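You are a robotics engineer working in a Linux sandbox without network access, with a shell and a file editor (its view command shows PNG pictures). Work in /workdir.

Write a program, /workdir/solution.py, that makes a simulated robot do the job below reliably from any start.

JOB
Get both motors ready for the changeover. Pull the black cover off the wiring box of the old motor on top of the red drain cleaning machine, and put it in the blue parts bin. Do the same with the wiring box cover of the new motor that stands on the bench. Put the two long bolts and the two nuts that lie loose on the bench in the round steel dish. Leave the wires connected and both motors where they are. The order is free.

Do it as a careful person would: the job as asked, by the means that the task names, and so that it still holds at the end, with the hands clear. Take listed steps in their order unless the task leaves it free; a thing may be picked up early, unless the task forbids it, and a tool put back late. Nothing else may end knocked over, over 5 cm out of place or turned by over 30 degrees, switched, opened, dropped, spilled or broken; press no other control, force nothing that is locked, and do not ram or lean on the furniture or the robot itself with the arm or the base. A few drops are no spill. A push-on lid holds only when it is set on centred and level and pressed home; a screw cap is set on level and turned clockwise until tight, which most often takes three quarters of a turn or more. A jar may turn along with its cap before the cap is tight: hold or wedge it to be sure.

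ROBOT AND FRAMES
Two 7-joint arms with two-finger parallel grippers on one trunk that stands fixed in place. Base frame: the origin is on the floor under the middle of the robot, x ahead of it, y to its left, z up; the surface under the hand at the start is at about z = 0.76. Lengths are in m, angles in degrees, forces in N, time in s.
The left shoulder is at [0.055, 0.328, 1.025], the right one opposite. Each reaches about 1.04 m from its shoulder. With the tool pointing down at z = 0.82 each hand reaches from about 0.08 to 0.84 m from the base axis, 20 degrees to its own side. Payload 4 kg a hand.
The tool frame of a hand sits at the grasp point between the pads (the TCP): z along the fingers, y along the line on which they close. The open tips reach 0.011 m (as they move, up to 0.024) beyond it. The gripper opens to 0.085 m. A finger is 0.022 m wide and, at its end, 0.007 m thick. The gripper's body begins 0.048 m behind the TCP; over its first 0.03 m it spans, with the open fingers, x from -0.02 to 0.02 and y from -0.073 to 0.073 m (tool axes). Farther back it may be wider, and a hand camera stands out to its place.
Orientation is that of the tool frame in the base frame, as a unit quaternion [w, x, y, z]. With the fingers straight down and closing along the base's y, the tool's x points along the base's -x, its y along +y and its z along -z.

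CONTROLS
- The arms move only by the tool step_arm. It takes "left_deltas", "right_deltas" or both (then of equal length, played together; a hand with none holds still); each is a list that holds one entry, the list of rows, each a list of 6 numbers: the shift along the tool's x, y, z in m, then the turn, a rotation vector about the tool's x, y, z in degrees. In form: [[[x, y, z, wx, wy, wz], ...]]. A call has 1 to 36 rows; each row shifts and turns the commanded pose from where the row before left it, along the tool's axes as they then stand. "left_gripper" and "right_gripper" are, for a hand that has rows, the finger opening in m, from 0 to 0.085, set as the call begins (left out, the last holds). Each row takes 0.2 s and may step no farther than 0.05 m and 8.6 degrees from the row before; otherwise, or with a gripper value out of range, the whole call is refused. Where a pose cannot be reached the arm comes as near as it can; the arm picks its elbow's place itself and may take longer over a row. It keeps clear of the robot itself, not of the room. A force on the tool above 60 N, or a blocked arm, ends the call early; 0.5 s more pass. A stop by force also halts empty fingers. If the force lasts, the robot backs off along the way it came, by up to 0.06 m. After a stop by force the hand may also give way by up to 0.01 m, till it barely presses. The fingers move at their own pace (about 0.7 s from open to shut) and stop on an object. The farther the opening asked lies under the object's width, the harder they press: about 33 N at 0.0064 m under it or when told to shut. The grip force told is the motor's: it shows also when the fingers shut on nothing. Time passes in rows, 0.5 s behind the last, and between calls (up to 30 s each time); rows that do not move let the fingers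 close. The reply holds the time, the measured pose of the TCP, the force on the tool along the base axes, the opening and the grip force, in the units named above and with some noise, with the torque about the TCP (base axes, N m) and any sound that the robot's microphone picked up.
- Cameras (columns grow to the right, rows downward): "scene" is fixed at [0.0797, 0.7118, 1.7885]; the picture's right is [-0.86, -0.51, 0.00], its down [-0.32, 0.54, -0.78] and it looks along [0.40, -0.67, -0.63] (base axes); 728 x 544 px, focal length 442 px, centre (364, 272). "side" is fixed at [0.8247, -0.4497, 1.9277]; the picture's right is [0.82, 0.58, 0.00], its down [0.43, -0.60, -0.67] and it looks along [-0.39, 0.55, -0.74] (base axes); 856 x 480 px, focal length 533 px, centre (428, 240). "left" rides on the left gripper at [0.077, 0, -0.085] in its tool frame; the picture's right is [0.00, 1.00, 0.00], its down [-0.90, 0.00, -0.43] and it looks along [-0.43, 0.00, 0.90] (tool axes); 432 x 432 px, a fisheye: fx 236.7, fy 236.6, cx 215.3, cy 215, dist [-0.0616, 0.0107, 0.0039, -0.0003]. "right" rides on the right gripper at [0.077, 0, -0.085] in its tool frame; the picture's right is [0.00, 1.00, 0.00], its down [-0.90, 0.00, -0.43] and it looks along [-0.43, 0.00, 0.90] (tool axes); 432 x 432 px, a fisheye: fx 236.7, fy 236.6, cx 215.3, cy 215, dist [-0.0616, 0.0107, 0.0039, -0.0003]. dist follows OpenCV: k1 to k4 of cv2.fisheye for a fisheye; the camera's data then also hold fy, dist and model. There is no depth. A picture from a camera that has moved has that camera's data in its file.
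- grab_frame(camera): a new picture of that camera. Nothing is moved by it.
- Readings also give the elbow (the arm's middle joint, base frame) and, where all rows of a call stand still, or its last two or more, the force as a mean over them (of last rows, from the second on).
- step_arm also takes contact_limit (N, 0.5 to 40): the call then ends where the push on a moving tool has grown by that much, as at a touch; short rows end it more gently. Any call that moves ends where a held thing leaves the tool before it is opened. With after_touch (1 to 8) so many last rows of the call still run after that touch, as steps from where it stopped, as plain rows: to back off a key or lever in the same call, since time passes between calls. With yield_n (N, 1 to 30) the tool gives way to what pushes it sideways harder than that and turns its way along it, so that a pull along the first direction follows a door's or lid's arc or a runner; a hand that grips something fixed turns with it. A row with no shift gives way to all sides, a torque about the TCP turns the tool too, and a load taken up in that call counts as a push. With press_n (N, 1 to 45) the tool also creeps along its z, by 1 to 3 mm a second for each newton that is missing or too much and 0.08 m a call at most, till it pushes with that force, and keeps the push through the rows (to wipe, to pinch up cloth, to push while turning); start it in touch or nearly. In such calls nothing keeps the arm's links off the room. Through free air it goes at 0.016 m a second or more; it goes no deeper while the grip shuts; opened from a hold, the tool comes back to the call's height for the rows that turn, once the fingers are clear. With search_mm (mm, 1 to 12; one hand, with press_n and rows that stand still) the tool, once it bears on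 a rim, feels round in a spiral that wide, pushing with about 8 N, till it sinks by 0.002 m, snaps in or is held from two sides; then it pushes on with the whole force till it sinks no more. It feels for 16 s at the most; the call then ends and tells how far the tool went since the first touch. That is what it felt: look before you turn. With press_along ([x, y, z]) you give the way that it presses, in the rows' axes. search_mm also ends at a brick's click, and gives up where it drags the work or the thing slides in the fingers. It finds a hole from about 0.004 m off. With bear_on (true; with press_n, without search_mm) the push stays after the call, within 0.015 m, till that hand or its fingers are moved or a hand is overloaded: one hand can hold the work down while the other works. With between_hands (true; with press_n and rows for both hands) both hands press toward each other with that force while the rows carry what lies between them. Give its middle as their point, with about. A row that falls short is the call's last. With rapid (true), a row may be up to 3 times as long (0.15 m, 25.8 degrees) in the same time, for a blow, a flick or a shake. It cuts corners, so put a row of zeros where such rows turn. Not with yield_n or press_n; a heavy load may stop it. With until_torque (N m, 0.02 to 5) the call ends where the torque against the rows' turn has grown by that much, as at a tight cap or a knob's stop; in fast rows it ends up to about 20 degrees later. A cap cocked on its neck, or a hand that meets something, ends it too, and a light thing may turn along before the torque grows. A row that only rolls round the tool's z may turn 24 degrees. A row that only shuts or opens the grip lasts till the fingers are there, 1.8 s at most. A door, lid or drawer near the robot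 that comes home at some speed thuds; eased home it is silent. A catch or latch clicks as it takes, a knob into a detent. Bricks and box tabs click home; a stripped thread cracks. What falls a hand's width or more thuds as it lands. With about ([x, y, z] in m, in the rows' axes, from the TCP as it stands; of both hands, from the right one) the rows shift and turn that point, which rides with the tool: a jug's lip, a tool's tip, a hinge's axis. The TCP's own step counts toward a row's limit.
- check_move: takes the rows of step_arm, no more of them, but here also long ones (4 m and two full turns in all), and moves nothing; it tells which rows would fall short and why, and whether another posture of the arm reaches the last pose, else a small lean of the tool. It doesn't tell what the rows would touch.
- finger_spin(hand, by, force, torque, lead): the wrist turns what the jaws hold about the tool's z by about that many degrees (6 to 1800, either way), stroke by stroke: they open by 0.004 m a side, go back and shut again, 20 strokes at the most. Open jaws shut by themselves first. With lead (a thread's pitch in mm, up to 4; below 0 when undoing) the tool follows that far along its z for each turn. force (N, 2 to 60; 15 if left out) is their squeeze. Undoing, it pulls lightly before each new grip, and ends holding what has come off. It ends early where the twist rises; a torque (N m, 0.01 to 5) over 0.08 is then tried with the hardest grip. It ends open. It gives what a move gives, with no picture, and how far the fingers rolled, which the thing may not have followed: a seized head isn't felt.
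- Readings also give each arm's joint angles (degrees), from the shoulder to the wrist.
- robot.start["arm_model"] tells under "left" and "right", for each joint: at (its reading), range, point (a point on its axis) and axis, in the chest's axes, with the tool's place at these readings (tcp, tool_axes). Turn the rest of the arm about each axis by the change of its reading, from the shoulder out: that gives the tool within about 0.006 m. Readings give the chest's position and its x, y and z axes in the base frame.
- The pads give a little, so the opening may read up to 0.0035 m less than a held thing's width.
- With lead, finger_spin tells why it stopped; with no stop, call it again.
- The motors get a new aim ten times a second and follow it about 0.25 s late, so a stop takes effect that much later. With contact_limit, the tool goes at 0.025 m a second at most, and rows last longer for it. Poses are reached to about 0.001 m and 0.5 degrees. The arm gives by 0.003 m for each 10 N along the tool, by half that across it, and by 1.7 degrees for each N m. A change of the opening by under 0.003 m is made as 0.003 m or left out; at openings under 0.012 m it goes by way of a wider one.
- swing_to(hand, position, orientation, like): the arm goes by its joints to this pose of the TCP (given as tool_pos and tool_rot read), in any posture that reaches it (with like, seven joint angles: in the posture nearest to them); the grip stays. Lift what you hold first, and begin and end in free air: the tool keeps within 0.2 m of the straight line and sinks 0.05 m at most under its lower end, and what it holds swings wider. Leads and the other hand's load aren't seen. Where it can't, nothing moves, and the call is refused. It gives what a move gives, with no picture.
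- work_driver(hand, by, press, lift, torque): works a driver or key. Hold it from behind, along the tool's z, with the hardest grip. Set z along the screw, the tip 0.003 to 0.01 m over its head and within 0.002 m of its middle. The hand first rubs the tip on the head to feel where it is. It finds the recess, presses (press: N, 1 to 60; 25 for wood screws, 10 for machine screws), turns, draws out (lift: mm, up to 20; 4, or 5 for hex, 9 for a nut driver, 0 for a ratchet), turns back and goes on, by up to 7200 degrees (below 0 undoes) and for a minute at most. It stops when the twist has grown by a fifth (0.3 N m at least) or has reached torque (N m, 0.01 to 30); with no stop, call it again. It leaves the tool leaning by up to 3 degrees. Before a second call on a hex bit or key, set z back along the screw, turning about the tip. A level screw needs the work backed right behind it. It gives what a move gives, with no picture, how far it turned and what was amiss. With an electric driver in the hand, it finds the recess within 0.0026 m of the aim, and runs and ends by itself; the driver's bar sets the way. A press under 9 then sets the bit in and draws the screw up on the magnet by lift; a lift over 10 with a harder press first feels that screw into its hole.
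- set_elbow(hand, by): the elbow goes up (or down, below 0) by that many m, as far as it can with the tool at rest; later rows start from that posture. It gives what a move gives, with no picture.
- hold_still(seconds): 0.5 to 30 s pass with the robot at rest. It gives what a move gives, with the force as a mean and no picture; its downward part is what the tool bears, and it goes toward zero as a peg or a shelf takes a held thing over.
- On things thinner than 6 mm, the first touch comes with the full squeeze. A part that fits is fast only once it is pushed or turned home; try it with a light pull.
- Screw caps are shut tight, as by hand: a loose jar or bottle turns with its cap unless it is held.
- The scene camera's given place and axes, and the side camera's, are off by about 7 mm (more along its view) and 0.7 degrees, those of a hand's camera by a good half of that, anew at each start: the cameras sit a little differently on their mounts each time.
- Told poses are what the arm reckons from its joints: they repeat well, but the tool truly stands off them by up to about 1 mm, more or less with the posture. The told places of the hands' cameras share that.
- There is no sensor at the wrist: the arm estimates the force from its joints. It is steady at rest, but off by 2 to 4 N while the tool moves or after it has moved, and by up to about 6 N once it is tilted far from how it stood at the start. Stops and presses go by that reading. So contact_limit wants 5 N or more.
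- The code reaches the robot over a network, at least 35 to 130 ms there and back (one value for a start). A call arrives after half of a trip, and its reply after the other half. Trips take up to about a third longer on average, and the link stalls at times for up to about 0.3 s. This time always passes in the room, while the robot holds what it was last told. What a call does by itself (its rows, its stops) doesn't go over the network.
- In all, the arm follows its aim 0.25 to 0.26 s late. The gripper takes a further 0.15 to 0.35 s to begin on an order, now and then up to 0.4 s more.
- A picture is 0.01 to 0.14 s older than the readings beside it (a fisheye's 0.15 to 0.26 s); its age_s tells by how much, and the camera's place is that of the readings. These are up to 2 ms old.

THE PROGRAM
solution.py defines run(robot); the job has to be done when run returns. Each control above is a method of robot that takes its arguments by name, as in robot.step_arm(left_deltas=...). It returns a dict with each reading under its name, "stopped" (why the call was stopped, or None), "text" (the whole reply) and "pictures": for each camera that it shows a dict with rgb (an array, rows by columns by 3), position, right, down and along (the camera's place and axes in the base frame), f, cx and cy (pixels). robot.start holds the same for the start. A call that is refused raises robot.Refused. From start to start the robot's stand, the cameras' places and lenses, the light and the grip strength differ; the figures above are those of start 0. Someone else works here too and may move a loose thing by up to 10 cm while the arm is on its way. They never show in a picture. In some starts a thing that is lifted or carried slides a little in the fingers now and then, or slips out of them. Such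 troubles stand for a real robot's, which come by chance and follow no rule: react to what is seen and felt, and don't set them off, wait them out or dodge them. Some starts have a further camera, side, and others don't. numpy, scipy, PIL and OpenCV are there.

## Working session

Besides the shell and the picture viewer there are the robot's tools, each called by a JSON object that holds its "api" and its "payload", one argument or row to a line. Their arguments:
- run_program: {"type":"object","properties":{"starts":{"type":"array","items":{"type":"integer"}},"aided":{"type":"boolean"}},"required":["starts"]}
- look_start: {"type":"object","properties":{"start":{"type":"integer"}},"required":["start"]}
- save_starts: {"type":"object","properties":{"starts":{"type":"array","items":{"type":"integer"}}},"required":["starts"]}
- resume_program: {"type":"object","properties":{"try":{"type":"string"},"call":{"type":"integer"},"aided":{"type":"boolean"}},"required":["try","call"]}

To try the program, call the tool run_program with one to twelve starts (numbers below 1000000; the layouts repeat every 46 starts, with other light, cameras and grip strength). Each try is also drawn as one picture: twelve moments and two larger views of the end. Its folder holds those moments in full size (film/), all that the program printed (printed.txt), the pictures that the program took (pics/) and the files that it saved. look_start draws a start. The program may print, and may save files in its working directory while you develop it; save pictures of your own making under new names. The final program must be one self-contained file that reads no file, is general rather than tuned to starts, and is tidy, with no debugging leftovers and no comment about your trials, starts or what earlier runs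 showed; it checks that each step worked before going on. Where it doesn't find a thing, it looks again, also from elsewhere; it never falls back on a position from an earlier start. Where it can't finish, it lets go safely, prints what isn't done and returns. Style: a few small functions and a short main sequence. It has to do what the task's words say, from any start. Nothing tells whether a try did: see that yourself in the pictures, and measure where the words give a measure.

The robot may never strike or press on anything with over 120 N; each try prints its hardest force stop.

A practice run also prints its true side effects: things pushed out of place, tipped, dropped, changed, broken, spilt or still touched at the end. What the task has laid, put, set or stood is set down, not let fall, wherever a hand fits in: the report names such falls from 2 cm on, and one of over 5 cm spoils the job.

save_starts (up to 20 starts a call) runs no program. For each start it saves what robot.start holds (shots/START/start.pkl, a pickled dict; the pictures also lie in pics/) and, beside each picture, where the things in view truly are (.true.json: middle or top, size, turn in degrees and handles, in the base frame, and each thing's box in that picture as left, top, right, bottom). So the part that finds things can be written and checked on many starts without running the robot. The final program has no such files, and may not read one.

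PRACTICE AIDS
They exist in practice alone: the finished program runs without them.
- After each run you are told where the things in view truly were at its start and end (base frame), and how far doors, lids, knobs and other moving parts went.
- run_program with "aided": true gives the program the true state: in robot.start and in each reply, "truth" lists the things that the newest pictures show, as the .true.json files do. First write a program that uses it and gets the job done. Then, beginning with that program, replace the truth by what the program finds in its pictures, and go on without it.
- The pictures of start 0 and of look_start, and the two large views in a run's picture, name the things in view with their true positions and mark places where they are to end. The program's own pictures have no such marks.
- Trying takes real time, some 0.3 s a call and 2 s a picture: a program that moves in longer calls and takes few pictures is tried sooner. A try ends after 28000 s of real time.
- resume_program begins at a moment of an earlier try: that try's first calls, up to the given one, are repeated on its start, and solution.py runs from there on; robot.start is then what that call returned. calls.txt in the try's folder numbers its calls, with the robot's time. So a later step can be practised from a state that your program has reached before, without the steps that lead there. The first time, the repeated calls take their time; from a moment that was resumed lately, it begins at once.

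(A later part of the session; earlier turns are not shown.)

```bash
cd /workdir; ls; ls dev; cat dev/see.py
```

```text
dev
pics
runs
shots
solution.py
start0
summ.py
v
a1.py
a10.py
a2.py
a3.py
a4.py
a5.py
a6.py
a7.py
a8.py
a9.py
act.py
act_old.py
act_v2.py
act_v3.py
b1.py
b2.py
b3.py
b4.py
b5.py
b6.py
b7.py
b8.py
b9.py
c1.py
c2.py
c3.py
c4.py
c5.py
c6.py
c7.py
c8.py
core.py
d1.py
d2.py
d3.py
e1.py
e2.py
e3.py
e4.py
e5.py
e6.py
e7.py
fallback1.py
final.sh
hook.py
hook_truth.py
lg.py
lib.py
mk.sh
see.py
see_v2.py
see_v3.py
show.py
t1.py
t2.py
t3.py
t4.py
t5.py
ut.py
x1.py
x2.py
x3.py
x4.py
x5.py
"""Takes both wiring box covers to the parts bin, and the loose bolts and nuts to the dish."""
import itertools
from collections import namedtuple

import cv2
import numpy as np
from scipy import ndimage
from scipy.spatial.transform import Rotation

BENCH = 0.76
X, Y, Z = np.eye(3)
OPEN = 0.085
SHOULDER, REACH = np.array([0.055, 0.328, 1.025]), 0.85  # of the left arm, with its fingers down

Pose = namedtuple("Pose", "pos rot")
Thing = namedtuple("Thing", "kind x y yaw")


# ---------------------------------------------------------------- geometry

def unit(v):
    v = np.asarray(v, float)
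    return v / (np.linalg.norm(v, axis=-1, keepdims=True) + 1e-12)


def turn(axis, degrees):
    return Rotation.from_rotvec(np.multiply.outer(np.radians(degrees), axis)).as_matrix()


def angle_between(a, b):
    return np.degrees(Rotation.from_matrix(a.T @ b).magnitude())


def carried(pose, points):
    """Points given in the pose's own frame, in the base frame."""
    return pose.pos + np.asarray(points) @ pose.rot.T


def compose(outer, inner):
    return Pose(carried(outer, inner.pos), outer.rot @ inner.rot)


def inverse(pose):
    return Pose(-pose.pos @ pose.rot, pose.rot.T)


def shifted(pose, by):
    return Pose(pose.pos + by, pose.rot)


def on_bench(places):
    return np.c_[places[:, :2], np.full(len(places), BENCH)]


def placed(thing):
    return Pose(np.array([thing.x, thing.y, BENCH]), turn(Z, thing.yaw))


def block(low, high, count=2):
    """A grid of points that fills a box."""
    return np.array(list(itertools.product(*np.linspace(low, high, count).T)))


def outline(*corners, count=8):
    """Points along a polyline, each with the line's direction there."""
    corners = np.array(corners, float)
    share = (np.arange(count)[:, None] + 0.5) / count
    return np.concatenate([np.stack([a + share * (b - a), np.tile(unit(b - a), (count, 1))], 1)
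                           for a, b in zip(corners, corners[1:])])


def arc(centre, u, v, degrees):
    return outline(*(centre + np.outer(np.cos(np.radians(degrees)), u) + np.outer(np.sin(np.radians(degrees)), v)),
                   count=1)


def moved(edges, pos, rot):
    """An outline at one pose or at each of many."""
    out = (edges.reshape(-1, 3) @ np.swapaxes(rot, -1, -2)).reshape(rot.shape[:-2] + edges.shape)
    out[..., 0, :] += pos[..., None, :]
    return out


def meets(eye, lines, boxes):
    """Which sight lines meet any of the boxes; x, y and z run along the first of three axes."""
    eye, per_metre, met = np.float32(eye), np.ascontiguousarray(1 / (lines + 1e-9), np.float32), False
    for low, high in np.float32(boxes)[..., None, None]:
        a, b = (low - eye) * per_metre, (high - eye) * per_metre
        met = met | (np.minimum(a, b).max(0, initial=0) < np.maximum(a, b).min(0))
    return met


def best_fit(score, guess, spread, tries=1200, rounds=9):
    """Coarse-to-fine random search; score(candidates, scale) gets a scale that falls from 1."""
    rng = np.random.default_rng(0)
    best = np.atleast_2d(np.array(guess, float))
    for scale in 0.55 ** np.arange(rounds):
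        seeds = best[rng.integers(len(best), size=tries)]
        batch = np.vstack([best, seeds + rng.uniform(-1, 1, seeds.shape) * spread * scale])
        marks = score(batch, scale)
        best = batch[np.argsort(-marks)[:max(6, int(40 * scale))]]
    return best[0], marks.max()


# ---------------------------------------------------------------- shapes, each in its own frame

# A cover's x runs along its length, its y across it and its z out of its face, where its origin is.
COVER_HALF = np.array([0.0595, 0.04, 0.0])
COVER_DEPTH = 0.007
CORNERS = np.array([[1, 1, 0], [1, -1, 0], [-1, -1, 0], [-1, 1, 0], [1, 1, 0]])
COVER_EDGES = outline(*(COVER_HALF - [0.001, 0.0015, 0]) * CORNERS, count=24)
COVER_FACE = np.stack([outline(*(COVER_HALF - inset) * CORNERS)[:, 0] for inset in np.arange(0.005, 0.016, 0.002)], 1)
COVER_LEAN = turn(Y, 12) @ np.column_stack([Y, -Z, -X])
COVER_ON_MOTOR = Pose(np.array([0.0, 0.0, 0.103]), COVER_LEAN)
COVER_ON_MACHINE = Pose(np.array([0.0, 0.0, 0.501]), turn(X, 13) @ COVER_LEAN)
TUBE_RADIUS = 0.014
MACHINE_TUBES = np.concatenate([
    outline([-0.038, 0.2, 0.018], [-0.038, -0.18, 0.018], count=24),
    outline([-0.038, -0.2, 0.06], [-0.038, -0.148, 0.555], count=24),
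    outline([-0.038, -0.1, 0.37], [-0.038, 0.09, 0.414], count=24),
    outline([-0.02, 0.168, 0.018], [0.112, 0.168, 0.018], [0.114, 0.132, 0.24], count=12)])

BIN_FLOOR = 0.004
DISH_RADIUS, DISH_RIM, DISH_FLOOR = 0.059, 0.034, 0.011
DISH_EDGES = arc([0, 0, DISH_RIM], DISH_RADIUS * X, DISH_RADIUS * Y, np.arange(0, 361, 6))

# Each thing as boxes, given by their lowest and highest corner.
BOXES = {"bin": [([-0.118, 0.068, 0], [0.117, 0.076, 0.125]), ([-0.118, -0.076, 0], [0.117, -0.068, 0.125]),
                 ([0.107, -0.075, 0], [0.117, 0.075, 0.125]), ([-0.114, -0.075, 0], [-0.108, 0.075, 0.066]),
                 ([-0.113, -0.072, 0], [0.113, 0.072, BIN_FLOOR])],
         "motor": [([0.003, -0.057, 0.1], [0.06, 0.057, 0.137]), ([-0.005, -0.057, 0.064], [0.05, 0.057, 0.1]),
                   ([0.097, -0.14, 0.06], [0.127, -0.085, 0.09])]
         + [([0.112 - x, -0.084, 0.075 - z], [0.112 + x, 0.086, 0.075 + z])
            for x, z in ((0.07, 0.022), (0.052, 0.052), (0.022, 0.07))],
         "machine": [([-0.055, -0.22, 0], [0.3, 0.21, 0.58]), ([-0.09, -0.32, 0], [0, -0.1, 0.4])],
         "dish": [([-x, -y, 0], [x, y, DISH_RIM]) for x, y in ((0.06, 0.022), (0.022, 0.06), (0.046, 0.046))],
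         "cover": [(-COVER_HALF - COVER_DEPTH * Z, COVER_HALF)],
         "bolt": [([-0.029, -0.01, 0], [0.029, 0.01, 0.017])],
         "nut": [([-0.009, -0.009, 0], [0.009, 0.009, 0.008])]}


def flank(inside, outside, along):
    """Three points on a part's edge and three on the bench beside them."""
    return [[np.add(point, share * np.array(along)) for share in (-1, 0, 1)] for point in (inside, outside)]


PART_SHAPES = {
    "bolt": np.array([flank([x, s * 0.0015, 0.009], [x, s * 0.011, 0.009], 0.005 * X)
                      for x in (-0.02, -0.007, 0.007, 0.02) for s in (-1, 1)]
                     + [flank([s * 0.025, 0, 0.009], [s * 0.037, 0, 0.009], 0.0015 * Y) for s in (-1, 1)]),
    "nut": np.array([flank([0.006, 0, 0.006], [0.014, 0, 0.004], 0.002 * Y) @ turn(Z, a) for a in range(0, 360, 45)])}


def room(points, things):
    """The least room between any of the points and any of the things, taken as solid down to the bench."""
    gaps = [1.0]
    for thing in things:
        local = carried(inverse(placed(thing)), points)
        gaps += [np.maximum([*low[:2], -1] - local, local - high).max(1).min()
                 for low, high in BOXES[thing.kind] if high[2] > BIN_FLOOR]
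    return min(gaps)


def tip_reach(width):
    """How far the finger tips stand beyond the TCP at an opening."""
    return np.sqrt(0.057 ** 2 - (width / 2 - 0.005) ** 2) - 0.033


def hand_blocks(width):
    """The gripper, wrist and camera as boxes in the tool frame."""
    half, tip = width / 2, tip_reach(width)
    return [([-0.011, half, tip - 0.038], [0.011, half + 0.011, tip]),
            ([-0.011, -half - 0.011, tip - 0.038], [0.011, -half, tip]),
            ([-0.02, half - 0.004, tip - 0.06], [0.02, half + 0.033, tip - 0.036]),
            ([-0.02, -half - 0.033, tip - 0.06], [0.02, -half + 0.004, tip - 0.036]),
            ([-0.02, -0.074, -0.09], [0.02, 0.074, -0.044]),
            ([-0.038, -0.038, -0.3], [0.038, 0.038, -0.095]),
            ([-0.052, -0.018, -0.115], [-0.03, 0.018, -0.08]),
            ([0.035, -0.008, -0.12], [0.068, 0.008, -0.1]),
            ([0.066, -0.016, -0.108], [0.092, 0.016, -0.081]),
            ([0.035, -0.046, -0.168], [0.072, 0.046, -0.138])]


# ---------------------------------------------------------------- seeing

def sample(image, at):
    flat = at.reshape(-1, at.shape[-2], 2).astype(np.float32)
    return cv2.remap(image, flat, None, cv2.INTER_LINEAR).reshape(at.shape[:-1] + image.shape[2:])


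def seen_mean(values, seen):
    """The mean of what can be seen, marked down where that is little."""
    return (values * seen).sum(-1) / (0.85 * seen.sum(-1) + 0.15 * seen.shape[-1])


def ramp(value, low, high):
    return np.clip((value - low) / (high - low), 0, 1).astype(np.float32)


class View:
    """A hand camera's picture, with what each pixel is like and where it looks."""

    def __init__(self, picture, tool, width, mount, held=None):
        self.cam, self.tool = picture, tool
        self.axes = np.array([picture["right"], picture["down"], picture["along"]], float)
        self.eye = picture["position"] + tool.rot @ mount
        log = np.log(cv2.GaussianBlur(picture["rgb"].astype(np.float32), (0, 0), 0.6) + 10)
        self.light, self.warm = log.mean(2), log[..., 0] - log[..., 2]
        rows, cols = np.indices(self.light.shape)
        u, v = (cols - picture["cx"]) / picture["f"], (rows - picture["cy"]) / picture["fy"]
        off_axis = np.interp(np.hypot(u, v), self.bent(np.linspace(0, 1.5, 100)), np.linspace(0, 1.5, 100))
        self.sight = unit(np.dstack([u, v, np.hypot(u, v) / np.tan(off_axis + 1e-9) + 1e-9])) @ self.axes
        self.free = self.free_of_hand = np.float32(np.hypot(u, v) < 1) * ~self.shows(tool, hand_blocks(width)[:5], 0.002)
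        if held is not None:
            self.free = self.free * ~self.shows(compose(tool, held), BOXES["cover"], 0.008)
        self.red = ramp(log[..., 0] - log[..., 1], 0.45, 0.7) * self.free
        self.blue = ramp(-self.warm, 0.1, 0.5) * ramp(log[..., 2] - log[..., 1], 0.1, 0.3) * self.free
        plain = (self.free > 0) & (self.red == 0)
        self.wood_warm = np.percentile(self.warm[plain], 80)
        wood_light = np.median(self.light[plain & (self.warm > 0.8 * self.wood_warm)])
        self.wood = ramp(self.warm / self.wood_warm, 0.4, 0.75) * (1 - self.red) * self.free
        self.dark = ramp(wood_light - self.light, 0.55, 0.95) * (1 - self.blue) * (1 - self.red) * self.free
        self.metal = (1 - self.wood) * (1 - self.blue) * (1 - self.red) * (1 - self.dark) * self.free

    def shows(self, pose, boxes, margin):
        """The mask of the pixels that look at boxes given in a pose's frame."""
        eye = carried(inverse(pose), self.eye)[:, None, None]
        return meets(eye, np.moveaxis(self.sight @ pose.rot, 2, 0), np.add(boxes, [[-margin], [margin]]))

    def without(self, things):
        """The mask of the pixels that show neither the hand nor any of the things."""
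        free = self.free
        for thing in things:
            free = free * ~self.shows(placed(thing), BOXES[thing.kind], 0.013 if thing.kind == "motor" else 0.004)
        return free

    def bent(self, angle):
        return angle * np.polyval([*self.cam["dist"][::-1], 1], angle ** 2)

    def pixels(self, points):
        x, y, z = np.moveaxis((points - self.eye) @ self.axes.T, -1, 0)
        r = np.hypot(x, y) + 1e-9
        k = self.bent(np.minimum(np.arctan2(r, z), 1.5)) / r
        return np.stack([self.cam["cx"] + self.cam["f"] * k * x, self.cam["cy"] + self.cam["fy"] * k * y], -1)

    def sides(self, edges, gap):
        """The pixels to the left and to the right of each edge point."""
        at = self.pixels(edges[..., 0, :])
        across = gap * unit(self.pixels(edges[..., 0, :] + 1e-3 * edges[..., 1, :]) - at)[..., ::-1] * [-1, 1]
        return at - across, at + across

    def steps(self, image, edges, gap, free=None):
        """The image's step across each edge point, from its left to its right, and whether that can be seen."""
        left, right = self.sides(edges, gap)
        free = self.free if free is None else free
        return sample(image, right) - sample(image, left), sample(free, left) * sample(free, right)

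    def plan(self, height, cell):
        """A grid of level points below the camera, and where each is in the picture."""
        span = 1.5 * (self.eye[2] - BENCH - height)
        xs, ys = (np.arange(c - span, c + span, cell) for c in self.eye[:2])
        points = np.stack(np.broadcast_arrays(xs[:, None], ys, BENCH + height), -1)
        return points, self.pixels(points)


def camera_offset(view):
    """How far the camera truly sits from its told place, judged by the open finger pads."""
    edges, signs = [], []
    for s in (-1, 1):
        strip = [[0.0097, s * y, z] for y, z in ((0.0505, -0.003), (0.0505, -0.0253), (0.045, -0.0253), (0.045, 0.0097))]
        rim = [[0.0097, s * 0.0505, 0.0097], [0.0097, s * 0.0425, 0.0097], [-0.0097, s * 0.0425, 0.0097],
               [-0.0097, s * 0.0425, -0.008]]
        edges += [outline(*strip), outline(*rim)]
        signs += [s] * 48
    edges = np.concatenate(edges)

    def score(offsets, scale):
        at = moved(edges, view.tool.pos - offsets @ view.tool.rot.T, np.tile(view.tool.rot, (len(offsets), 1, 1)))
        return np.tanh(view.steps(view.light, at, max(1, 4 * scale))[0] * signs / 0.7).mean(1)

    return best_fit(score, np.zeros(3), 0.01)[0]


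def disc(radius):
    rows, cols = np.indices((2 * radius + 1,) * 2) - radius
    return np.uint8(np.hypot(rows, cols) <= radius)


def fit_boxes(view, kind, inside, outside):
    """Fits a thing so that the sight lines through one mask meet its boxes and those through the other pass by."""
    rng, picked = np.random.default_rng(0), []
    for own, other in ((inside, outside), (outside, inside)):
        weight = (own / (5 + ndimage.distance_transform_edt(~other)) ** 2).ravel() + 1e-12
        picked.append(rng.choice(own.size, 200, p=weight / weight.sum()))
    lines = view.sight.reshape(-1, 3)[np.concatenate(picked)]

    def score(places, scale):
        rot = turn(Z, places[:, 2])
        met = meets(((view.eye - on_bench(places))[:, None] @ rot).T, (lines @ rot).T, BOXES[kind])
        return (met.T == (np.arange(400) < 200)).mean(1)

    middle, line = np.mean(BOXES[kind], (0, 1)), view.sight[inside].mean(0)
    guess = view.eye + line * (BENCH + middle[2] - view.eye[2]) / line[2] - middle
    place, mark = best_fit(score, [*guess[:2], 0], [0.06, 0.06, 90], rounds=10)
    return Thing(kind, *place), mark


def find_silhouette(view, things, kind, core, body, least, least_seen=0.7):
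    """The best fit of a thing to the wide patches of its main colour on the bench that no other thing accounts for."""
    wood, steep = (view.wood > 0.6) & (view.dark < 0.3), view.sight[..., 2] < -0.5
    ahead = view.eye[0] + (BENCH - view.eye[2]) * view.sight[..., 0] / np.minimum(view.sight[..., 2], -0.5)
    front = np.percentile(ahead[ndimage.binary_opening(wood, disc(3)) & steep], 0.5)
    free = view.without(thing for thing in things if thing.kind != kind)
    core, body = (cv2.morphologyEx(np.uint8((colour * free > 0.5) & steep & (ahead > front)), cv2.MORPH_OPEN, disc(4))
                  for colour in (core, body))
    labels, count = ndimage.label(core)
    fits = []
    for patch in (labels == i + 1 for i in range(count) if (labels == i + 1).sum() > 700):
        near = ndimage.distance_transform_edt(~patch) < 0.4 * np.sqrt(patch.sum())
        thing, mark = fit_boxes(view, kind, (body > 0) & near, wood)
        tops = np.concatenate([block([*low[:2], high[2]], high) for low, high in BOXES[kind]])
        seen = sample(view.free, view.pixels(carried(placed(thing), tops))).mean()
        fill = np.average(body, weights=free * view.shows(placed(thing), BOXES[kind], 0) + 1e-9)
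        note(kind, np.array(thing[1:]), mark, seen, fill)
        if mark > least and seen > least_seen and fill > 0.55:
            fits.append((mark * patch.sum(), thing))
    return max(fits)[1] if fits else None


def find_bin(view, things):
    return find_silhouette(view, things, "bin", view.blue, view.blue, 0.9, 0.55)


def find_motor(view, things):
    return find_silhouette(view, things, "motor", view.dark, view.dark + view.metal, 0.72)


def find_machine(view, things):
    soft = {}

    def score(poses, scale):
        red = soft.setdefault(scale, cv2.GaussianBlur(view.red, (0, 0), max(1.5, 14 * scale)))
        tubes = moved(MACHINE_TUBES, on_bench(poses), turn(Z, poses[:, 2]))
        middle = tubes[..., 0, :]
        aside = (1.5 + 4 * scale) * TUBE_RADIUS * unit(np.cross(middle - view.eye, tubes[..., 1, :]))
        on, left, right = (sample(red, view.pixels(middle + s * aside)) for s in (0, -1, 1))
        return (on - (left ** 2 + right ** 2) / 2).mean(1)

    pose, mark = best_fit(score, [0.75, 0.1, 0], [0.25, 0.4, 30], tries=2000, rounds=11)
    note("machine", pose, mark)
    return Thing("machine", *pose) if mark > 0.4 else None


def fit_cover(view, guess, spread):
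    """Fits a crisp outline round a plain face; spread is in the cover's frame, three shifts and three turns."""
    layers = {}
    for blur in (1, 2, 3):
        soft = cv2.GaussianBlur(np.float32(view.cam["rgb"]), (0, 0), blur)
        slope = np.sqrt(np.sum(np.square(np.gradient(soft, axis=(0, 1))), (0, 3)))
        steepest = cv2.dilate(slope, disc(int(1.5 * blur + 1))) + 3 / blur
        layers[blur] = soft, steepest, (slope / steepest) ** 2 * view.free_of_hand

    def poses(changes):
        turns = Rotation.from_rotvec(changes[..., 3:], degrees=True).as_matrix()
        return Pose(carried(guess, changes[..., :3]), guess.rot @ turns)

    def score(changes, scale):
        soft, steepest, crisp = layers[max(1, round(3 * scale ** 0.7))]
        pos, rot = poses(changes)
        left, right = view.sides(moved(COVER_EDGES, pos, rot), 0.5)
        step = np.linalg.norm(sample(soft, right) - sample(soft, left), axis=-1) / (sample(steepest, left) + 1e-6)
        face = view.pixels(pos[:, None] + COVER_FACE.reshape(-1, 3) @ rot.transpose(0, 2, 1))
        marred = sample(crisp, face).reshape(-1, *COVER_FACE.shape[:2]).max(2).mean(1)
        far = 2 * np.linalg.norm(changes[:, :3], axis=1)
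        return seen_mean(np.minimum(step, 1) ** 2, sample(view.free_of_hand, left)) - marred - far

    change, mark = best_fit(score, np.zeros(6), np.array(spread), tries=1500, rounds=10)
    note("cover", change, mark)
    return poses(change), mark


def find_cover(view, things):
    """The pose of a cover that lies on the bench, flat or leaning on something."""
    flat = find_silhouette(view, [thing for thing in things if thing.kind != "dish"], "cover", view.dark, view.dark, 0.75)
    if not flat:
        return None
    cover, mark = fit_cover(view, shifted(placed(flat), 0.015 * Z), [0.015, 0.015, 0.03, 40, 40, 8])
    return cover if mark > 0.3 else None


def is_plain(view, cover):
    """Whether a plain face is to be seen at a cover's pose, and not the wires behind it."""
    detail = np.abs(cv2.GaussianBlur(view.light, (0, 0), 2) - cv2.GaussianBlur(view.light, (0, 0), 6))
    return sample(detail, view.pixels(carried(cover, block(-0.8 * COVER_HALF, 0.8 * COVER_HALF, 12)))).mean() < 0.11


def find_dish(view, things):
    points, at = view.plan(DISH_RIM, 0.004)
    free = sample(view.free, at)

    def share(image, kernel):
        total, seen = (cv2.filter2D(values, -1, kernel / kernel.sum()) for values in (sample(image, at), free))
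        return total / (0.85 * seen + 0.15)

    match = share(view.metal + 0.5 * view.dark, disc(13)) * share(view.wood, disc(20) - np.pad(disc(16), 4))

    def score(places, scale):
        edges = moved(DISH_EDGES, on_bench(places), np.tile(np.eye(3), (len(places), 1, 1)))
        step, seen = view.steps(view.warm, edges, max(1.2, 5 * scale))
        return seen_mean(np.tanh(2 * step / view.wood_warm), seen)

    place, mark = best_fit(score, points.reshape(-1, 3)[match.argmax(), :2], 0.015, tries=300)
    note("dish", place, (round(float(mark), 2), round(float(match.max()), 2)))
    return Thing("dish", *place, 0.0) if mark > 0.42 and match.max() > 0.5 else None


def find_parts(view, things):
    """The bolts and nuts that lie on the bench."""
    free = view.without(things)
    points, at = view.plan(0.007, 0.002)
    warm = sample(view.warm, at)
    ground = cv2.medianBlur(np.uint8(np.clip(warm, 0, 1.2) * 200), 25) / np.float32(200)
    pale = cv2.GaussianBlur((ground - warm) * sample(free * (1 - view.dark - view.blue), at), (0, 0), 2)
    peaks = (pale == cv2.dilate(pale, disc(5))) & (pale > 0.2 * ground) & (ground > 0.3 * view.wood_warm)
    peaks &= np.linalg.norm(points - SHOULDER, axis=2) < REACH
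    found = []
    for place in points[peaks][np.argsort(-pale[peaks])[:24], :2]:
        if room(on_bench(place[None]), found) > 0.004:
            found += fit_part(view, free, "bolt", place) or fit_part(view, free, "nut", place)
    return found


def fit_part(view, free, kind, place):
    """Fits a part near a place, by how much less warm it is than the wood on each of its open sides."""
    shape = PART_SHAPES[kind]
    layers = np.dstack([view.warm, 1 - view.dark - view.blue, free, view.free - free])

    def contrasts(poses):
        points = shape.reshape(-1, 3) @ turn(Z, poses[:, 2]).transpose(0, 2, 1)
        values = sample(layers, view.pixels(points + on_bench(poses)[:, None]))
        (warm, ground), (steel, lit), (seen, bare), (_, hidden) = \
            values.reshape(-1, *shape.shape[:3], 4).mean(3).transpose(3, 2, 0, 1)
        contrast = np.minimum((ground * np.minimum(1, 2 * lit) - warm) / np.maximum(ground, 0.4 * view.wood_warm), 1)
        return np.where(hidden > 0.3, 0.45, contrast * bare) * seen * np.minimum(1, 1.5 * steel.mean(1, keepdims=True))

    def score(poses, scale):
        contrast = contrasts(poses)
        return contrast.mean(1) + 0.5 * contrast.min(1)

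    reach = shape[:, 0, :, 0].max()
    pose, _ = best_fit(score, [*place, 0], [reach, reach, 180], tries=int(5e4 * reach), rounds=8)
    contrast = contrasts(pose[None])[0]
    note(kind, pose, contrast.round(2))
    there = room(on_bench(place[None]), [Thing(kind, *pose)]) < 0.004
    return [Thing(kind, *pose)] if there and contrast.mean() > 0.55 and contrast.min() > 0.4 else []
```

```bash
cd /workdir; cat dev/act.py; cat dev/mk.sh dev/final.sh; cat dev/x4.py
```

```text
FINDERS = {"machine": find_machine, "bin": find_bin, "dish": find_dish, "motor": find_motor}


# ---------------------------------------------------------------- moving

CLEAR = 0.26  # the height over the bench at which the hand passes over all but the machine
HOVER = 0.06  # the height over a pose from which the hand goes straight down to it


class Trouble(Exception):
    """A step that did not work out."""


def aim(pos, along, camera_side):
    """The tool pose with the fingers along one direction and the camera toward another."""
    z = unit(along)
    x = unit(camera_side - z * (z @ camera_side))
    return Pose(np.array(pos, float), np.column_stack([x, np.cross(z, x), z]))


def downward(pos, heading, lean=0):
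    """Fingers down, camera toward the heading; a lean tips the wrist away from the camera's side."""
    side = turn(Z, heading) @ X
    return aim(pos, side * np.tan(np.radians(lean)) - Z, side)


def at_height(pose, height):
    return Pose(np.array([*pose.pos[:2], BENCH + height]), pose.rot)


def resting(pose, points, height):
    """The pose raised or lowered so that the lowest of the points that ride with it is at a height."""
    return shifted(pose, (BENCH + height - carried(pose, points)[:, 2].min()) * Z)


def way(start, goals, wrist, step, swing):
    """Poses in small steps through the goals, rolling the way that the last joint has room for."""
    poses = [start]
    for goal in goals:
        pos, rot = poses[-1]
        change = Rotation.from_matrix(rot.T @ goal.rot).as_quat()
        roll = np.degrees(2 * np.arctan2(change[2], change[3]))
        roll = min(roll + np.array([-720, -360, 0, 360, 720]), key=lambda r: abs(r) / 4 + abs(wrist + r))
        lean = Rotation.from_matrix(rot.T @ goal.rot @ turn(Z, -roll)).as_rotvec(degrees=True)
        count = int(max(np.linalg.norm(goal.pos - pos) / step, np.hypot(roll, np.linalg.norm(lean)) / swing)) + 1
        poses += [Pose(pos + t * (goal.pos - pos), rot @ turn(lean, t) @ turn(Z, t * roll))
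                  for t in np.arange(1, count + 1) / count]
        wrist += roll
    return poses


def rows_of(poses):
    changes = (compose(inverse(a), b) for a, b in zip(poses, poses[1:]))
    return [[*pos.tolist(), *Rotation.from_matrix(rot).as_rotvec(degrees=True).tolist()] for pos, rot in changes]


def filled(*boxes):
    """Points that fill boxes closely enough to find a thin wall in them."""
    grids = ([np.linspace(a, b, int((b - a) / 0.009) + 2) for a, b in zip(*box)] for box in boxes)
    return np.concatenate([np.stack(np.meshgrid(*axes), -1).reshape(-1, 3) for axes in grids])


class Hand:
    """One arm with its gripper and camera; every move is checked."""

    def __init__(self, robot, side):
        self.robot, self.side, self.readings = robot, side, dict(robot.start)
        self.asked, self.cover, self.offsets = OPEN, None, []

    def call(self, control, **arguments):
        try:
            self.readings.update(control(**arguments))
        except self.robot.Refused as refusal:
            raise Trouble(f"refused: {refusal}") from None
        return self.readings["stopped"]

    def read(self, name):
        return self.readings[f"{self.side}_{name}"]

    @property
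    def pose(self):
        w, x, y, z = self.read("tool_rot")
        return Pose(np.array(self.read("tool_pos")), Rotation.from_quat([x, y, z, w]).as_matrix())

    @property
    def holding(self):
        return self.read("width") > self.asked + 0.004

    def points(self, width):
        """Points that fill the hand and the cover that it holds."""
        held = [] if self.cover is None else [carried(self.cover, filled(*BOXES["cover"]))]
        return np.concatenate([filled(*hand_blocks(width)), *held])

    def way(self, goals, step=0.04, swing=8):
        return way(self.pose, goals, self.read("joint angles")[6], step, swing)

    def reaches(self, *goals):
        rows = rows_of(self.way(goals, 0.2, 45))
        return "every row is in reach" in self.robot.check_move(**{f"{self.side}_deltas": [rows]})["text"]

    def play(self, rows, **options):
        for first in range(0, len(rows), 36):
            if self.call(self.robot.step_arm, **{f"{self.side}_deltas": [rows[first:first + 36]]}, **options):
                break
        return self.readings["stopped"]

    def go(self, *goals, step=0.04, within=0.006):
        stopped = self.play(rows_of(self.way(goals, step)))
        miss = np.linalg.norm(self.pose.pos - goals[-1].pos)
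        if stopped or miss > within or angle_between(self.pose.rot, goals[-1].rot) > 500 * within:
            raise Trouble(stopped or "a move fell short")

    def feel(self, goal, force=6):
        """Goes slowly till something holds it up; tells how far it is from the goal."""
        self.play(rows_of(self.way([goal], 0.005)), contact_limit=force)
        return np.linalg.norm(self.pose.pos - goal.pos)

    def grip(self, width):
        self.asked = width
        self.play([[0] * 6] * 4, **{f"{self.side}_gripper": width})

    def release(self):
        self.grip(min(OPEN, self.read("width") + 0.008))
        self.cover = None

    def look(self):
        self.call(self.robot.hold_still, seconds=0.5)
        self.call(self.robot.grab_frame, camera=self.side)
        seen = self.readings["pictures"][self.side], self.pose, self.read("width")
        if len(self.offsets) < 7 and self.asked == OPEN and self.pose.pos[2] > BENCH + CLEAR:
            self.offsets.append(camera_offset(View(*seen, np.zeros(3))))
        return View(*seen, np.median(self.offsets, 0), self.cover)

    def swing(self, goal, like):
        x, y, z, w = Rotation.from_matrix(goal.rot).as_quat().tolist()
        self.call(self.robot.swing_to, hand=self.side, position=goal.pos.tolist(), orientation=[w, x, y, z], like=like)


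FINGER_TIPS = filled(*hand_blocks(0.01)[:2])
HEADINGS = range(-135, 91, 45)
PARKED = downward([0.33, -0.55, 1.15], 180)
HOME = downward([0.37, 0.3, 1.13], 0)
READY = downward([0.4, 0.12, 1.13], -30)
ACROSS = [62, 22, 62, 88, -20, 85, 25]  # joint angles when ready, from which the left arm reaches far to the right


def rise(hand):
    if hand.pose.pos[2] < BENCH + CLEAR - 0.01:
        hand.go(at_height(hand.pose, CLEAR), within=0.03)


def travel(hand, goal):
    rise(hand)
    hand.go(at_height(goal, max(CLEAR, goal.pos[2] - BENCH)), goal)


def go_home(hand):
    any(tried("rising", rise, hand) for _ in range(2))
    hand.go(HOME, within=0.1)
    any(tried("going home", hand.swing, shifted(READY, up * Z), ACROSS) for up in (0, 0.12, 0.2))


def hover(hand, goal, obstacles, gap=HOVER):
    """Goes to just over a pose, keeping as low as the things on the way allow."""
    points, over = hand.points(hand.read("width")), goal.pos[2] - BENCH + gap
    for height in np.arange(over, CLEAR, 0.04):
        route = [at_height(hand.pose, height), at_height(goal, height)]
        level = way(route[0], route[1:], hand.read("joint angles")[6], 0.03, 15)
        if hand.pose.pos[2] < BENCH + height + 0.05 and min(room(carried(at, points), obstacles) for at in level) > 0.012:
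            return hand.go(*route, at_height(goal, over))
    return travel(hand, at_height(goal, over))


def best_pose(hand, options, width, obstacles, wanted_room):
    """Of the poses that are in reach and clear, the best for room, uprightness and ease of the wrist."""
    points = hand.points(width)

    def cost(pose):
        cramped = max(0, wanted_room - room(carried(pose, points), obstacles))
        ease = pose.rot[0, 0] / 2 - pose.rot[1, 0] / 4 - angle_between(hand.pose.rot, pose.rot) / 400
        return 150 * cramped + 4 * np.hypot(*pose.rot[:2, 2]) - ease

    solid = [thing for thing in obstacles if thing.kind in FINDERS]
    for pose in sorted((pose for pose in options if room(carried(pose, points), solid) > 0), key=cost)[:12]:
        if hand.reaches(at_height(pose, hand.pose.pos[2] - BENCH), shifted(pose, HOVER * Z), pose):
            return pose
    raise Trouble("the hand cannot get there")


def slide_clear(hand, things, kind, pose):
    """Slides a thing toward the open bench under the shut finger tips, not downhill and not over the bench's edge."""
    low, high = np.array(BOXES[kind][0])
    body, top = carried(pose, filled((low, high))), carried(pose, block(low, high, 3)[2::3] * [0.6, 0.6, 1])
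    ways = [by for by in 0.07 * turn(Z, np.arange(0, 360, 15))[..., 0] if by[0] > min(0, things["motor"].x - pose.pos[0])]
    by = max(ways, key=lambda by: sum(room(body + share * by, things.values()) for share in (0.3, 0.6, 1))
             - 8 * abs(by @ pose.rot[:, 2]))
    options = [resting(downward(point, heading, lean), FINGER_TIPS, point[2] - BENCH)
               for point in top for heading in HEADINGS for lean in (0, 20, -20)]
    touch = best_pose(hand, options, 0, things.values(), 0.03)
    hand.grip(0)
    hover(hand, touch, things.values())
    hand.feel(resting(touch, FINGER_TIPS, 0.001))
    hand.play(rows_of(hand.way([hand.pose] * 4 + [shifted(hand.pose, by)], 0.005)),
              press_n=9, press_along=(-Z @ hand.pose.rot).tolist())
    hand.go(shifted(hand.pose, HOVER * Z))


def best_grasp(hand, things, kind, pose, *choice):
    """The best grasp of a thing; where there is none, the thing is slid clear for the next try."""
    try:
        return best_pose(hand, *choice)
    except Trouble:
        slide_clear(hand, things, kind, pose)
        raise


def tried(name, step, *arguments):
    """What a step gives, or True; None if it did not work out."""
    try:
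        return step(*arguments) or True
    except Trouble as trouble:
        print(f"{name}: {trouble}")
        return None


def persist(hand, name, step, *arguments):
    """Tries a step up to three times, going home in between; tells whether it worked out."""
    for attempt in range(3):
        if attempt:
            tried(name, go_home, hand)
        if tried(name, step, hand, *arguments):
            return True
    return False


def let_go(hand, things):
    """Ends with the hand open and raised; what it still holds is first set down on a clear spot."""
    if hand.holding:
        rise(hand)
        spots = [downward([x, y, BENCH + 0.02], -90) for x in (0.38, 0.44, 0.5) for y in np.arange(-0.15, 0.2, 0.05)]
        spot = best_pose(hand, spots, hand.read("width"), things.values(), 0.06)
        hover(hand, spot, things.values())
        hand.feel(at_height(spot, 0))
        hand.release()
    hand.cover = None
    rise(hand)
    hand.grip(OPEN)


def deliver(hand, things, name, put, *arguments):
    """Keeps at putting the held thing in its place for as long as it is held; tells whether it got there."""
    done = False
    for attempt in range(4):
        if attempt and hand.holding and not done:
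            tried(name, go_home, hand)
        done = done or hand.holding and tried(name, put, hand, things, *arguments)
    tried(name, let_go, hand, things)
    return done


# ---------------------------------------------------------------- looking round

MACHINE_LOOKOUTS = [aim(pos, along, Y) for pos, along in (([0.43, 0.2, 1.17], [1, 0.2, -0.7]),
                                                          ([0.44, 0.27, 1.27], [1, 0, -0.5]),
                                                          ([0.42, 0.08, 1.2], [1, 0.1, -0.7]))]


def bench_lookouts(things):
    """Poses that overlook the bench in front of the machine."""
    machine = things["machine"]
    return [downward([machine.x - ahead, machine.y + aside, BENCH + 0.29], -90, 25) for ahead, aside in
            ((0.29, -0.02), (0.29, -0.3), (0.29, 0.17), (0.21, 0.1), (0.21, -0.14), (0.36, -0.2), (0.36, 0.06))]


def views(hand, lookouts):
    for lookout in lookouts:
        travel(hand, lookout)
        yield hand.look()


def first(name, sightings):
    for sighting in filter(None, sightings):
        return sighting
    raise Trouble(f"no {name} is to be seen")


def apart(a, b):
    return np.hypot(a.x - b.x, a.y - b.y)


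def spot(view, things, kind):
    """Notes where a thing is, if the view shows it."""
    thing = FINDERS[kind](view, things.values())
    if thing:
        things[kind] = thing
    return thing


def search(hand, things, kind):
    """Looks for a thing from one lookout after the other, the most promising first."""
    lookouts = MACHINE_LOOKOUTS if kind == "machine" else bench_lookouts(things)
    if kind in things and kind != "machine":
        lookouts.sort(key=lambda at: np.linalg.norm(carried(at, 0.1 * X)[:2] - things[kind][1:3]))
    return first(kind, (spot(view, things, kind) for view in views(hand, lookouts)))


def survey(view, things):
    """Notes where the bin, the dish and the new motor stand."""
    for kind in ("bin", "dish", "motor"):
        spot(view, things, kind)


def look_round(hand, things):
    search(hand, things, "machine")
    go_home(hand)
    for view in views(hand, bench_lookouts(things)[2::-1]):
        survey(view, things)
    for kind in set(FINDERS) - set(things):
        search(hand, things, kind)


# ---------------------------------------------------------------- bolts and nuts

PART_OPEN = 0.036
OVER_DISH = 0.039  # the height over the dish's floor at which a part is carried in
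PART_WIDTH = {"bolt": (0.005, 0.021), "nut": (0.006, 0.021)}
DISH_SPOTS = {"nut": [(0.028, 0), (-0.028, 0)], "bolt": [(0, 0.022), (0, -0.022)]}


def loose_parts(hand, things, failures):
    """The parts in sight from the first lookout that shows any, leaving out those that failed three times."""
    for view in views(hand, bench_lookouts(things)):
        survey(view, things)
        parts = [(sum(apart(part, failed) < 0.015 for failed in failures), part.kind == "bolt", part)
                 for part in find_parts(view, things.values())]
        if parts and min(parts)[0] < 3:
            return [part for *_, part in sorted(parts)]
    return []


def grasp_for(hand, things, part, others):
    headings, shifts = ((part.yaw, part.yaw + 180), (0, 0.012, -0.012)) if part.kind == "bolt" else (HEADINGS, [0])
    options = [downward(carried(placed(part), [shift, 0, 0.005]), heading, lean)
               for shift in shifts for heading in headings for lean in (0, 15, -15, 30, -30)]
    options = [resting(shifted(pose, -0.018 * pose.rot[:, 2]), FINGER_TIPS, 0.0015) for pose in options]
    return best_grasp(hand, things, part.kind, placed(part), options, PART_OPEN, [*things.values(), *others], 0.02)


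def pick_part(hand, things, part, others):
    """Grips a part after checking from close by where it lies now; tells what it is and where it lay."""
    for _ in range(4):
        hover(hand, grasp_for(hand, things, part, others), things.values())
        seen = sorted(find_parts(hand.look(), things.values()), key=lambda found: apart(found, part))
        if not seen:
            raise Trouble("it is no longer there")
        before, part = part, seen[0]
        others = [other for other in others + seen if apart(other, part) > 0.015]
        if apart(before, part) < 0.012:
            break
    hand.grip(PART_OPEN)
    grasp = grasp_for(hand, things, part, others)
    hover(hand, grasp, things.values())
    hand.go(shifted(grasp, 0.02 * Z))
    if hand.feel(grasp) > 0.003:
        raise Trouble("the fingers met something over it")
    hand.grip(0)
    least, most = PART_WIDTH[part.kind]
    if not least < hand.read("width") < most:
        hand.release()
        raise Trouble("the fingers missed it")
    return part.kind, (np.array([part.x, part.y, BENCH + 0.005]) - hand.pose.pos) @ hand.pose.rot * [1, 0, 1]


def put_part(hand, things, middle, place):
    """Sets the held part, whose middle is given in the tool frame, down on a spot in the dish."""
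    lean = np.degrees(np.arcsin(hand.pose.rot[2, 0]))
    for _ in range(4):
        dish = things["dish"]
        options = [resting(downward([dish.x, dish.y, 0], heading, lean), FINGER_TIPS, DISH_FLOOR) for heading in HEADINGS]
        over = best_pose(hand, options, 0.03, [thing for thing in things.values() if thing != dish], 0.05)
        level = np.column_stack([unit(np.cross(over.rot[:, 1], -Z)), over.rot[:, 1]])
        hover(hand, shifted(over, level @ [-0.025, 0]), things.values(), OVER_DISH)
        if apart(spot(hand.look(), things, "dish") or search(hand, things, "dish"), dish) < 0.012:
            break
    place = [*things["dish"][1:3], 0] + level @ place - over.rot @ middle
    goal = resting(Pose(place, over.rot), FINGER_TIPS, DISH_FLOOR)
    hover(hand, goal, things.values(), OVER_DISH)
    if not 0.003 < hand.feel(shifted(goal, -0.008 * Z)) < 0.029 or not hand.holding:
        raise Trouble("the dish's floor was not felt")
    hand.release()
    hand.go(shifted(goal, HOVER * Z))


def stow_parts(hand, things, counts):
    """Takes loose parts to the dish till none is to be seen, and counts those that got there."""
    failures = []
    while len(failures) < 12 and (parts := loose_parts(hand, things, failures)):
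        kind, middle = tried(parts[0].kind, pick_part, hand, things, parts[0], parts[1:]) or (parts[0].kind, None)
        if deliver(hand, things, kind, put_part, middle, DISH_SPOTS[kind][counts[kind] % 2]):
            counts[kind] += 1
        else:
            failures.append(parts[0])


# ---------------------------------------------------------------- covers

COVER_GRIP = 0.07
COVER_TIPS = filled(*hand_blocks(0.08)[:2])
Mount = namedtuple("Mount", "holder cover end slants away")
MOUNTS = {"old": Mount("machine", COVER_ON_MACHINE, 1, (12, 20, 5, 28), [[-0.1, 0, 0.02]]),
          "new": Mount("motor", COVER_ON_MOTOR, -1, (38, 44, 50, 30), [[0, 0.06, 0.14], [0.16, 0.15, 0.16]])}


def off_bench(grasp):
    return max(grasp, resting(grasp, COVER_TIPS, 0.0005), key=lambda pose: pose.pos[2])


def cover_grasp(cover, end, slant, place=0.036):
    """The pads on the cover's long sides, at a place toward one end, to which the fingers slant."""
    along, out = end * cover.rot[:, 0], cover.rot[:, 2]
    return off_bench(aim(cover.pos + place * along + 0.0035 * out, along * np.tan(np.radians(slant)) - out, along))


def facing(grasp, cover):
    """The pose short of a grasp from which the whole cover is in view."""
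    along = unit(np.cross(cover.rot[:, 2], grasp.rot[:, 1]))
    return shifted(grasp, -0.05 * grasp.rot[:, 2] - max(0, (grasp.pos - cover.pos) @ along + 0.012) * along)


def short_of(grasp, aside=0):
    return shifted(grasp, grasp.rot @ [0, aside, -0.028])


def take_cover(hand, cover, grasp, spread):
    """Fits the cover from close by, grips it and draws it straight off; tells whether it was there at all."""
    held = compose(inverse(grasp), cover)
    for scale in (1, 0.3):
        hand.go(facing(grasp, cover))
        view = hand.look()
        cover, mark = fit_cover(view, cover, np.multiply(spread, scale))
        grasp = off_bench(compose(cover, inverse(held)))
    if mark < 0.2:
        raise Trouble("no cover is to be seen there")
    if not is_plain(view, cover):
        return False
    for aside in (0, 0.0025, -0.0025):
        hand.go(short_of(grasp, aside))
        if hand.feel(shifted(grasp, aside * grasp.rot[:, 1])) < 0.003:
            hand.grip(COVER_GRIP)
            break
    held, drawn = compose(inverse(hand.pose), cover), shifted(hand.pose, 0.02 * cover.rot[:, 2])
    if hand.holding and hand.read("width") > 0.077 and any(hand.feel(drawn, 35) < 0.008 for _ in range(2)):
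        hand.cover = held
        return True
    hand.grip(OPEN)
    hand.go(drawn)
    raise Trouble("the cover did not come off")


def pull_cover(hand, things, name, opened):
    """Pulls a cover off its box, and notes that the box is open."""
    mount = MOUNTS[name]
    cover = compose(placed(search(hand, things, mount.holder)), mount.cover)
    for slant in mount.slants:
        grasp = cover_grasp(cover, mount.end, slant)
        entry = shifted(facing(grasp, cover), mount.away[0])
        if hand.reaches(entry, facing(grasp, cover), shifted(short_of(grasp), 0.015 * cover.rot[:, 2]), grasp):
            break
    else:
        raise Trouble("the cover is out of reach")
    hand.go(entry)
    try:
        take_cover(hand, cover, grasp, [0.02, 0.02, 0.02, 1, 2, 1])
        opened.add(name)
    finally:
        hand.go(*(shifted(hand.pose, by) for by in mount.away), step=0.03, within=0.02)


def pick_cover(hand, things):
    """Picks up a cover from where it fell."""
    cover = first("cover", (find_cover(view, things.values()) for view in views(hand, bench_lookouts(things))))
    options = [cover_grasp(cover, end, slant, place)
               for place in (0.036, 0, -0.045) for end in (1, -1) for slant in (6, 18, 30, 42)]
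    grasp = best_grasp(hand, things, "cover", cover, options, OPEN, things.values(), 0.01)
    travel(hand, facing(grasp, cover))
    take_cover(hand, cover, grasp, [0.01, 0.01, 0.015, 10, 10, 5])


def cover_place(hand, bin_):
    """The pose that lays the held cover as flat on the bin's floor as the walls allow."""
    points = hand.points(OPEN)
    heading = max(bin_.yaw + 90, bin_.yaw - 90, key=lambda h: turn(Z, h)[:, 0] @ hand.pose.rot[:, 0])
    options = []
    for lean in range(-10, 50, 3):
        pose = resting(downward([bin_.x, bin_.y, BENCH], heading, lean), points, BIN_FLOOR)
        pose = shifted(pose, (pose.pos - carried(pose, hand.cover.pos)) * [1, 1, 0])
        options += [shifted(pose, aside * turn(Z, heading)[:, 0]) for aside in np.arange(-0.02, 0.021, 0.002)]
    best = min(options, key=lambda pose: carried(pose, hand.cover.pos)[2]
               + 5 * max(0, 0.007 - room(carried(pose, points), [bin_])))
    note("place", carried(best, hand.cover.pos)[2] - BENCH, room(carried(best, points), [bin_]), np.degrees(np.arcsin(best.rot[2, 0])))
    return best


def put_cover(hand, things):
    """Lays the held cover in the bin and checks that it is there."""
    heading = np.copysign(90, hand.pose.rot[1, 0])
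    for _ in range(4):
        before = things["bin"]
        lookout = downward([before.x, before.y - heading / 1000, BENCH + 0.22], heading, 20)
        travel(hand, lookout)
        view = hand.look()
        fit_cover(view, compose(hand.pose, hand.cover), [0.02, 0.002, 0.005, 1, 10, 1])  # DEV
        if apart(spot(view, things, "bin") or search(hand, things, "bin"), before) < 0.012:
            break
    goal = cover_place(hand, things["bin"])
    hand.go(at_height(goal, 0.2), shifted(goal, 0.135 * Z))
    if hand.feel(goal) > 0.019 or not hand.holding:
        raise Trouble("the cover did not get to the bin's floor")
    face = carried(compose(hand.pose, hand.cover), block(-COVER_HALF / 2, COVER_HALF / 2, 4))
    hand.release()
    hand.go(at_height(goal, 0.2), lookout)
    view, before = hand.look(), things["bin"]
    if apart(spot(view, things, "bin") or before, before) > 0.03 or sample(view.blue, view.pixels(face)).mean() > 0.4:
        raise Trouble("the cover is not to be seen in the bin")


def stow_cover(hand, things, name):
    """Gets a cover into the bin, from its box or else from where it fell; tells whether that worked."""
    opened = set()
    for _ in range(5):
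        tried(name, go_home, hand)
        if opened:
            tried(name, pick_cover, hand, things)
        else:
            tried(name, pull_cover, hand, things, name, opened)
        if deliver(hand, things, name, put_cover):
            return True
    return False


def run(robot):
    tried("right arm", Hand(robot, "right").go, PARKED)
    hand, things, counts, covers = Hand(robot, "left"), {}, {"bolt": 0, "nut": 0}, []
    if persist(hand, "looking round", look_round, things):
        persist(hand, "parts", stow_parts, things, counts)
        covers = [name for name in MOUNTS if stow_cover(hand, things, name)]
    tried("left arm", travel, hand, HOME)
    undone = [f"{2 - count} {kind}(s)" for kind, count in counts.items() if count < 2]
    undone += [f"the {name} motor's cover" for name in MOUNTS if name not in covers]
    print("Not known to be put away: " + ", ".join(undone) if undone else "All is put away.")
cd /workdir; cat dev/see.py dev/act.py dev/hook.py "$@" > solution.py && python3 -c "import solution" && rm -rf log.txt __pycache__
cd /workdir; cat dev/see.py dev/act.py | grep -v '^ *note(' | grep -v '# DEV$' > solution.py && python3 -c "import solution" && rm -rf __pycache__; grep -n "note" solution.py; wc solution.py

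def truth_of(hand, name):
    hand.call(hand.robot.grab_frame, camera="scene")
    return [(t["centre"], t.get("yaw"), t.get("tilt")) for t in hand.readings.get("truth") or [] if t["name"] == name + " motor box cover"]

def drop(hand, things, name, where, rng):
    m, d, b = things["machine"], things["dish"], things["bin"]
    x, y = {"tube": (m.x - 0.11, m.y + rng.uniform(-0.1, 0.05)), "dish": (d.x + rng.uniform(0.03, 0.07), d.y + rng.uniform(0, 0.04)),
            "bin": (b.x + rng.uniform(0, 0.05), b.y - 0.12), "binend": (b.x + 0.165, b.y), "indish": (d.x + 0.01, d.y), "open": (b.x + 0.1, b.y - 0.2)}[where]
    head = {"tube": -90, "dish": rng.uniform(-135, 45), "bin": 0, "binend": -90, "indish": -60, "open": -45}[where] + rng.uniform(-15, 15)
    go_home(hand)
    pose = downward([x, y, BENCH + CLEAR], head, 15)
    pose = shifted(pose, (pose.pos - carried(pose, hand.cover.pos)) * [1, 1, 0])
    hand.go(pose, within=0.02)
    pts = hand.points(OPEN)
    low = pose
    while room(carried(low, pts), things.values()) > 0.012 and carried(low, pts)[:, 2].min() > BENCH + 0.04: low = shifted(low, -0.005 * Z)
    hand.go(low, within=0.02); hand.grip(OPEN); hand.cover = None
    rise(hand); go_home(hand)
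    print("DROP", name, where, np.round(low.pos, 2), truth_of(hand, name))

def run(robot):
    tried("right arm", Hand(robot, "right").go, PARKED)
    hand, things = Hand(robot, "left"), {}
    look_round(hand, things)
    rng = np.random.default_rng(int(abs(robot.start["pictures"]["left"]["rgb"].sum())))
    if rng.random() < 0.0: stow_parts(hand, things, {"bolt": 0, "nut": 0})
    places = list(rng.permutation(["tube", "dish", "bin", "binend", "indish"]))
    for name in list(MOUNTS)[::-1]:
        go_home(hand)
        tried(name, pull_cover, hand, things, name, set())
        while places and hand.holding and tried("drop", drop, hand, things, name, places.pop(), rng):
            for attempt in range(4):
                if attempt: tried(name, let_go, hand, things); tried(name, go_home, hand); print("   now", truth_of(hand, name))
                tried(name, pick_cover, hand, things)
                if hand.holding: break
            print("  picked" if hand.holding else "  LOST", attempt)
        deliver(hand, things, name, put_cover)
        if not places: break
```

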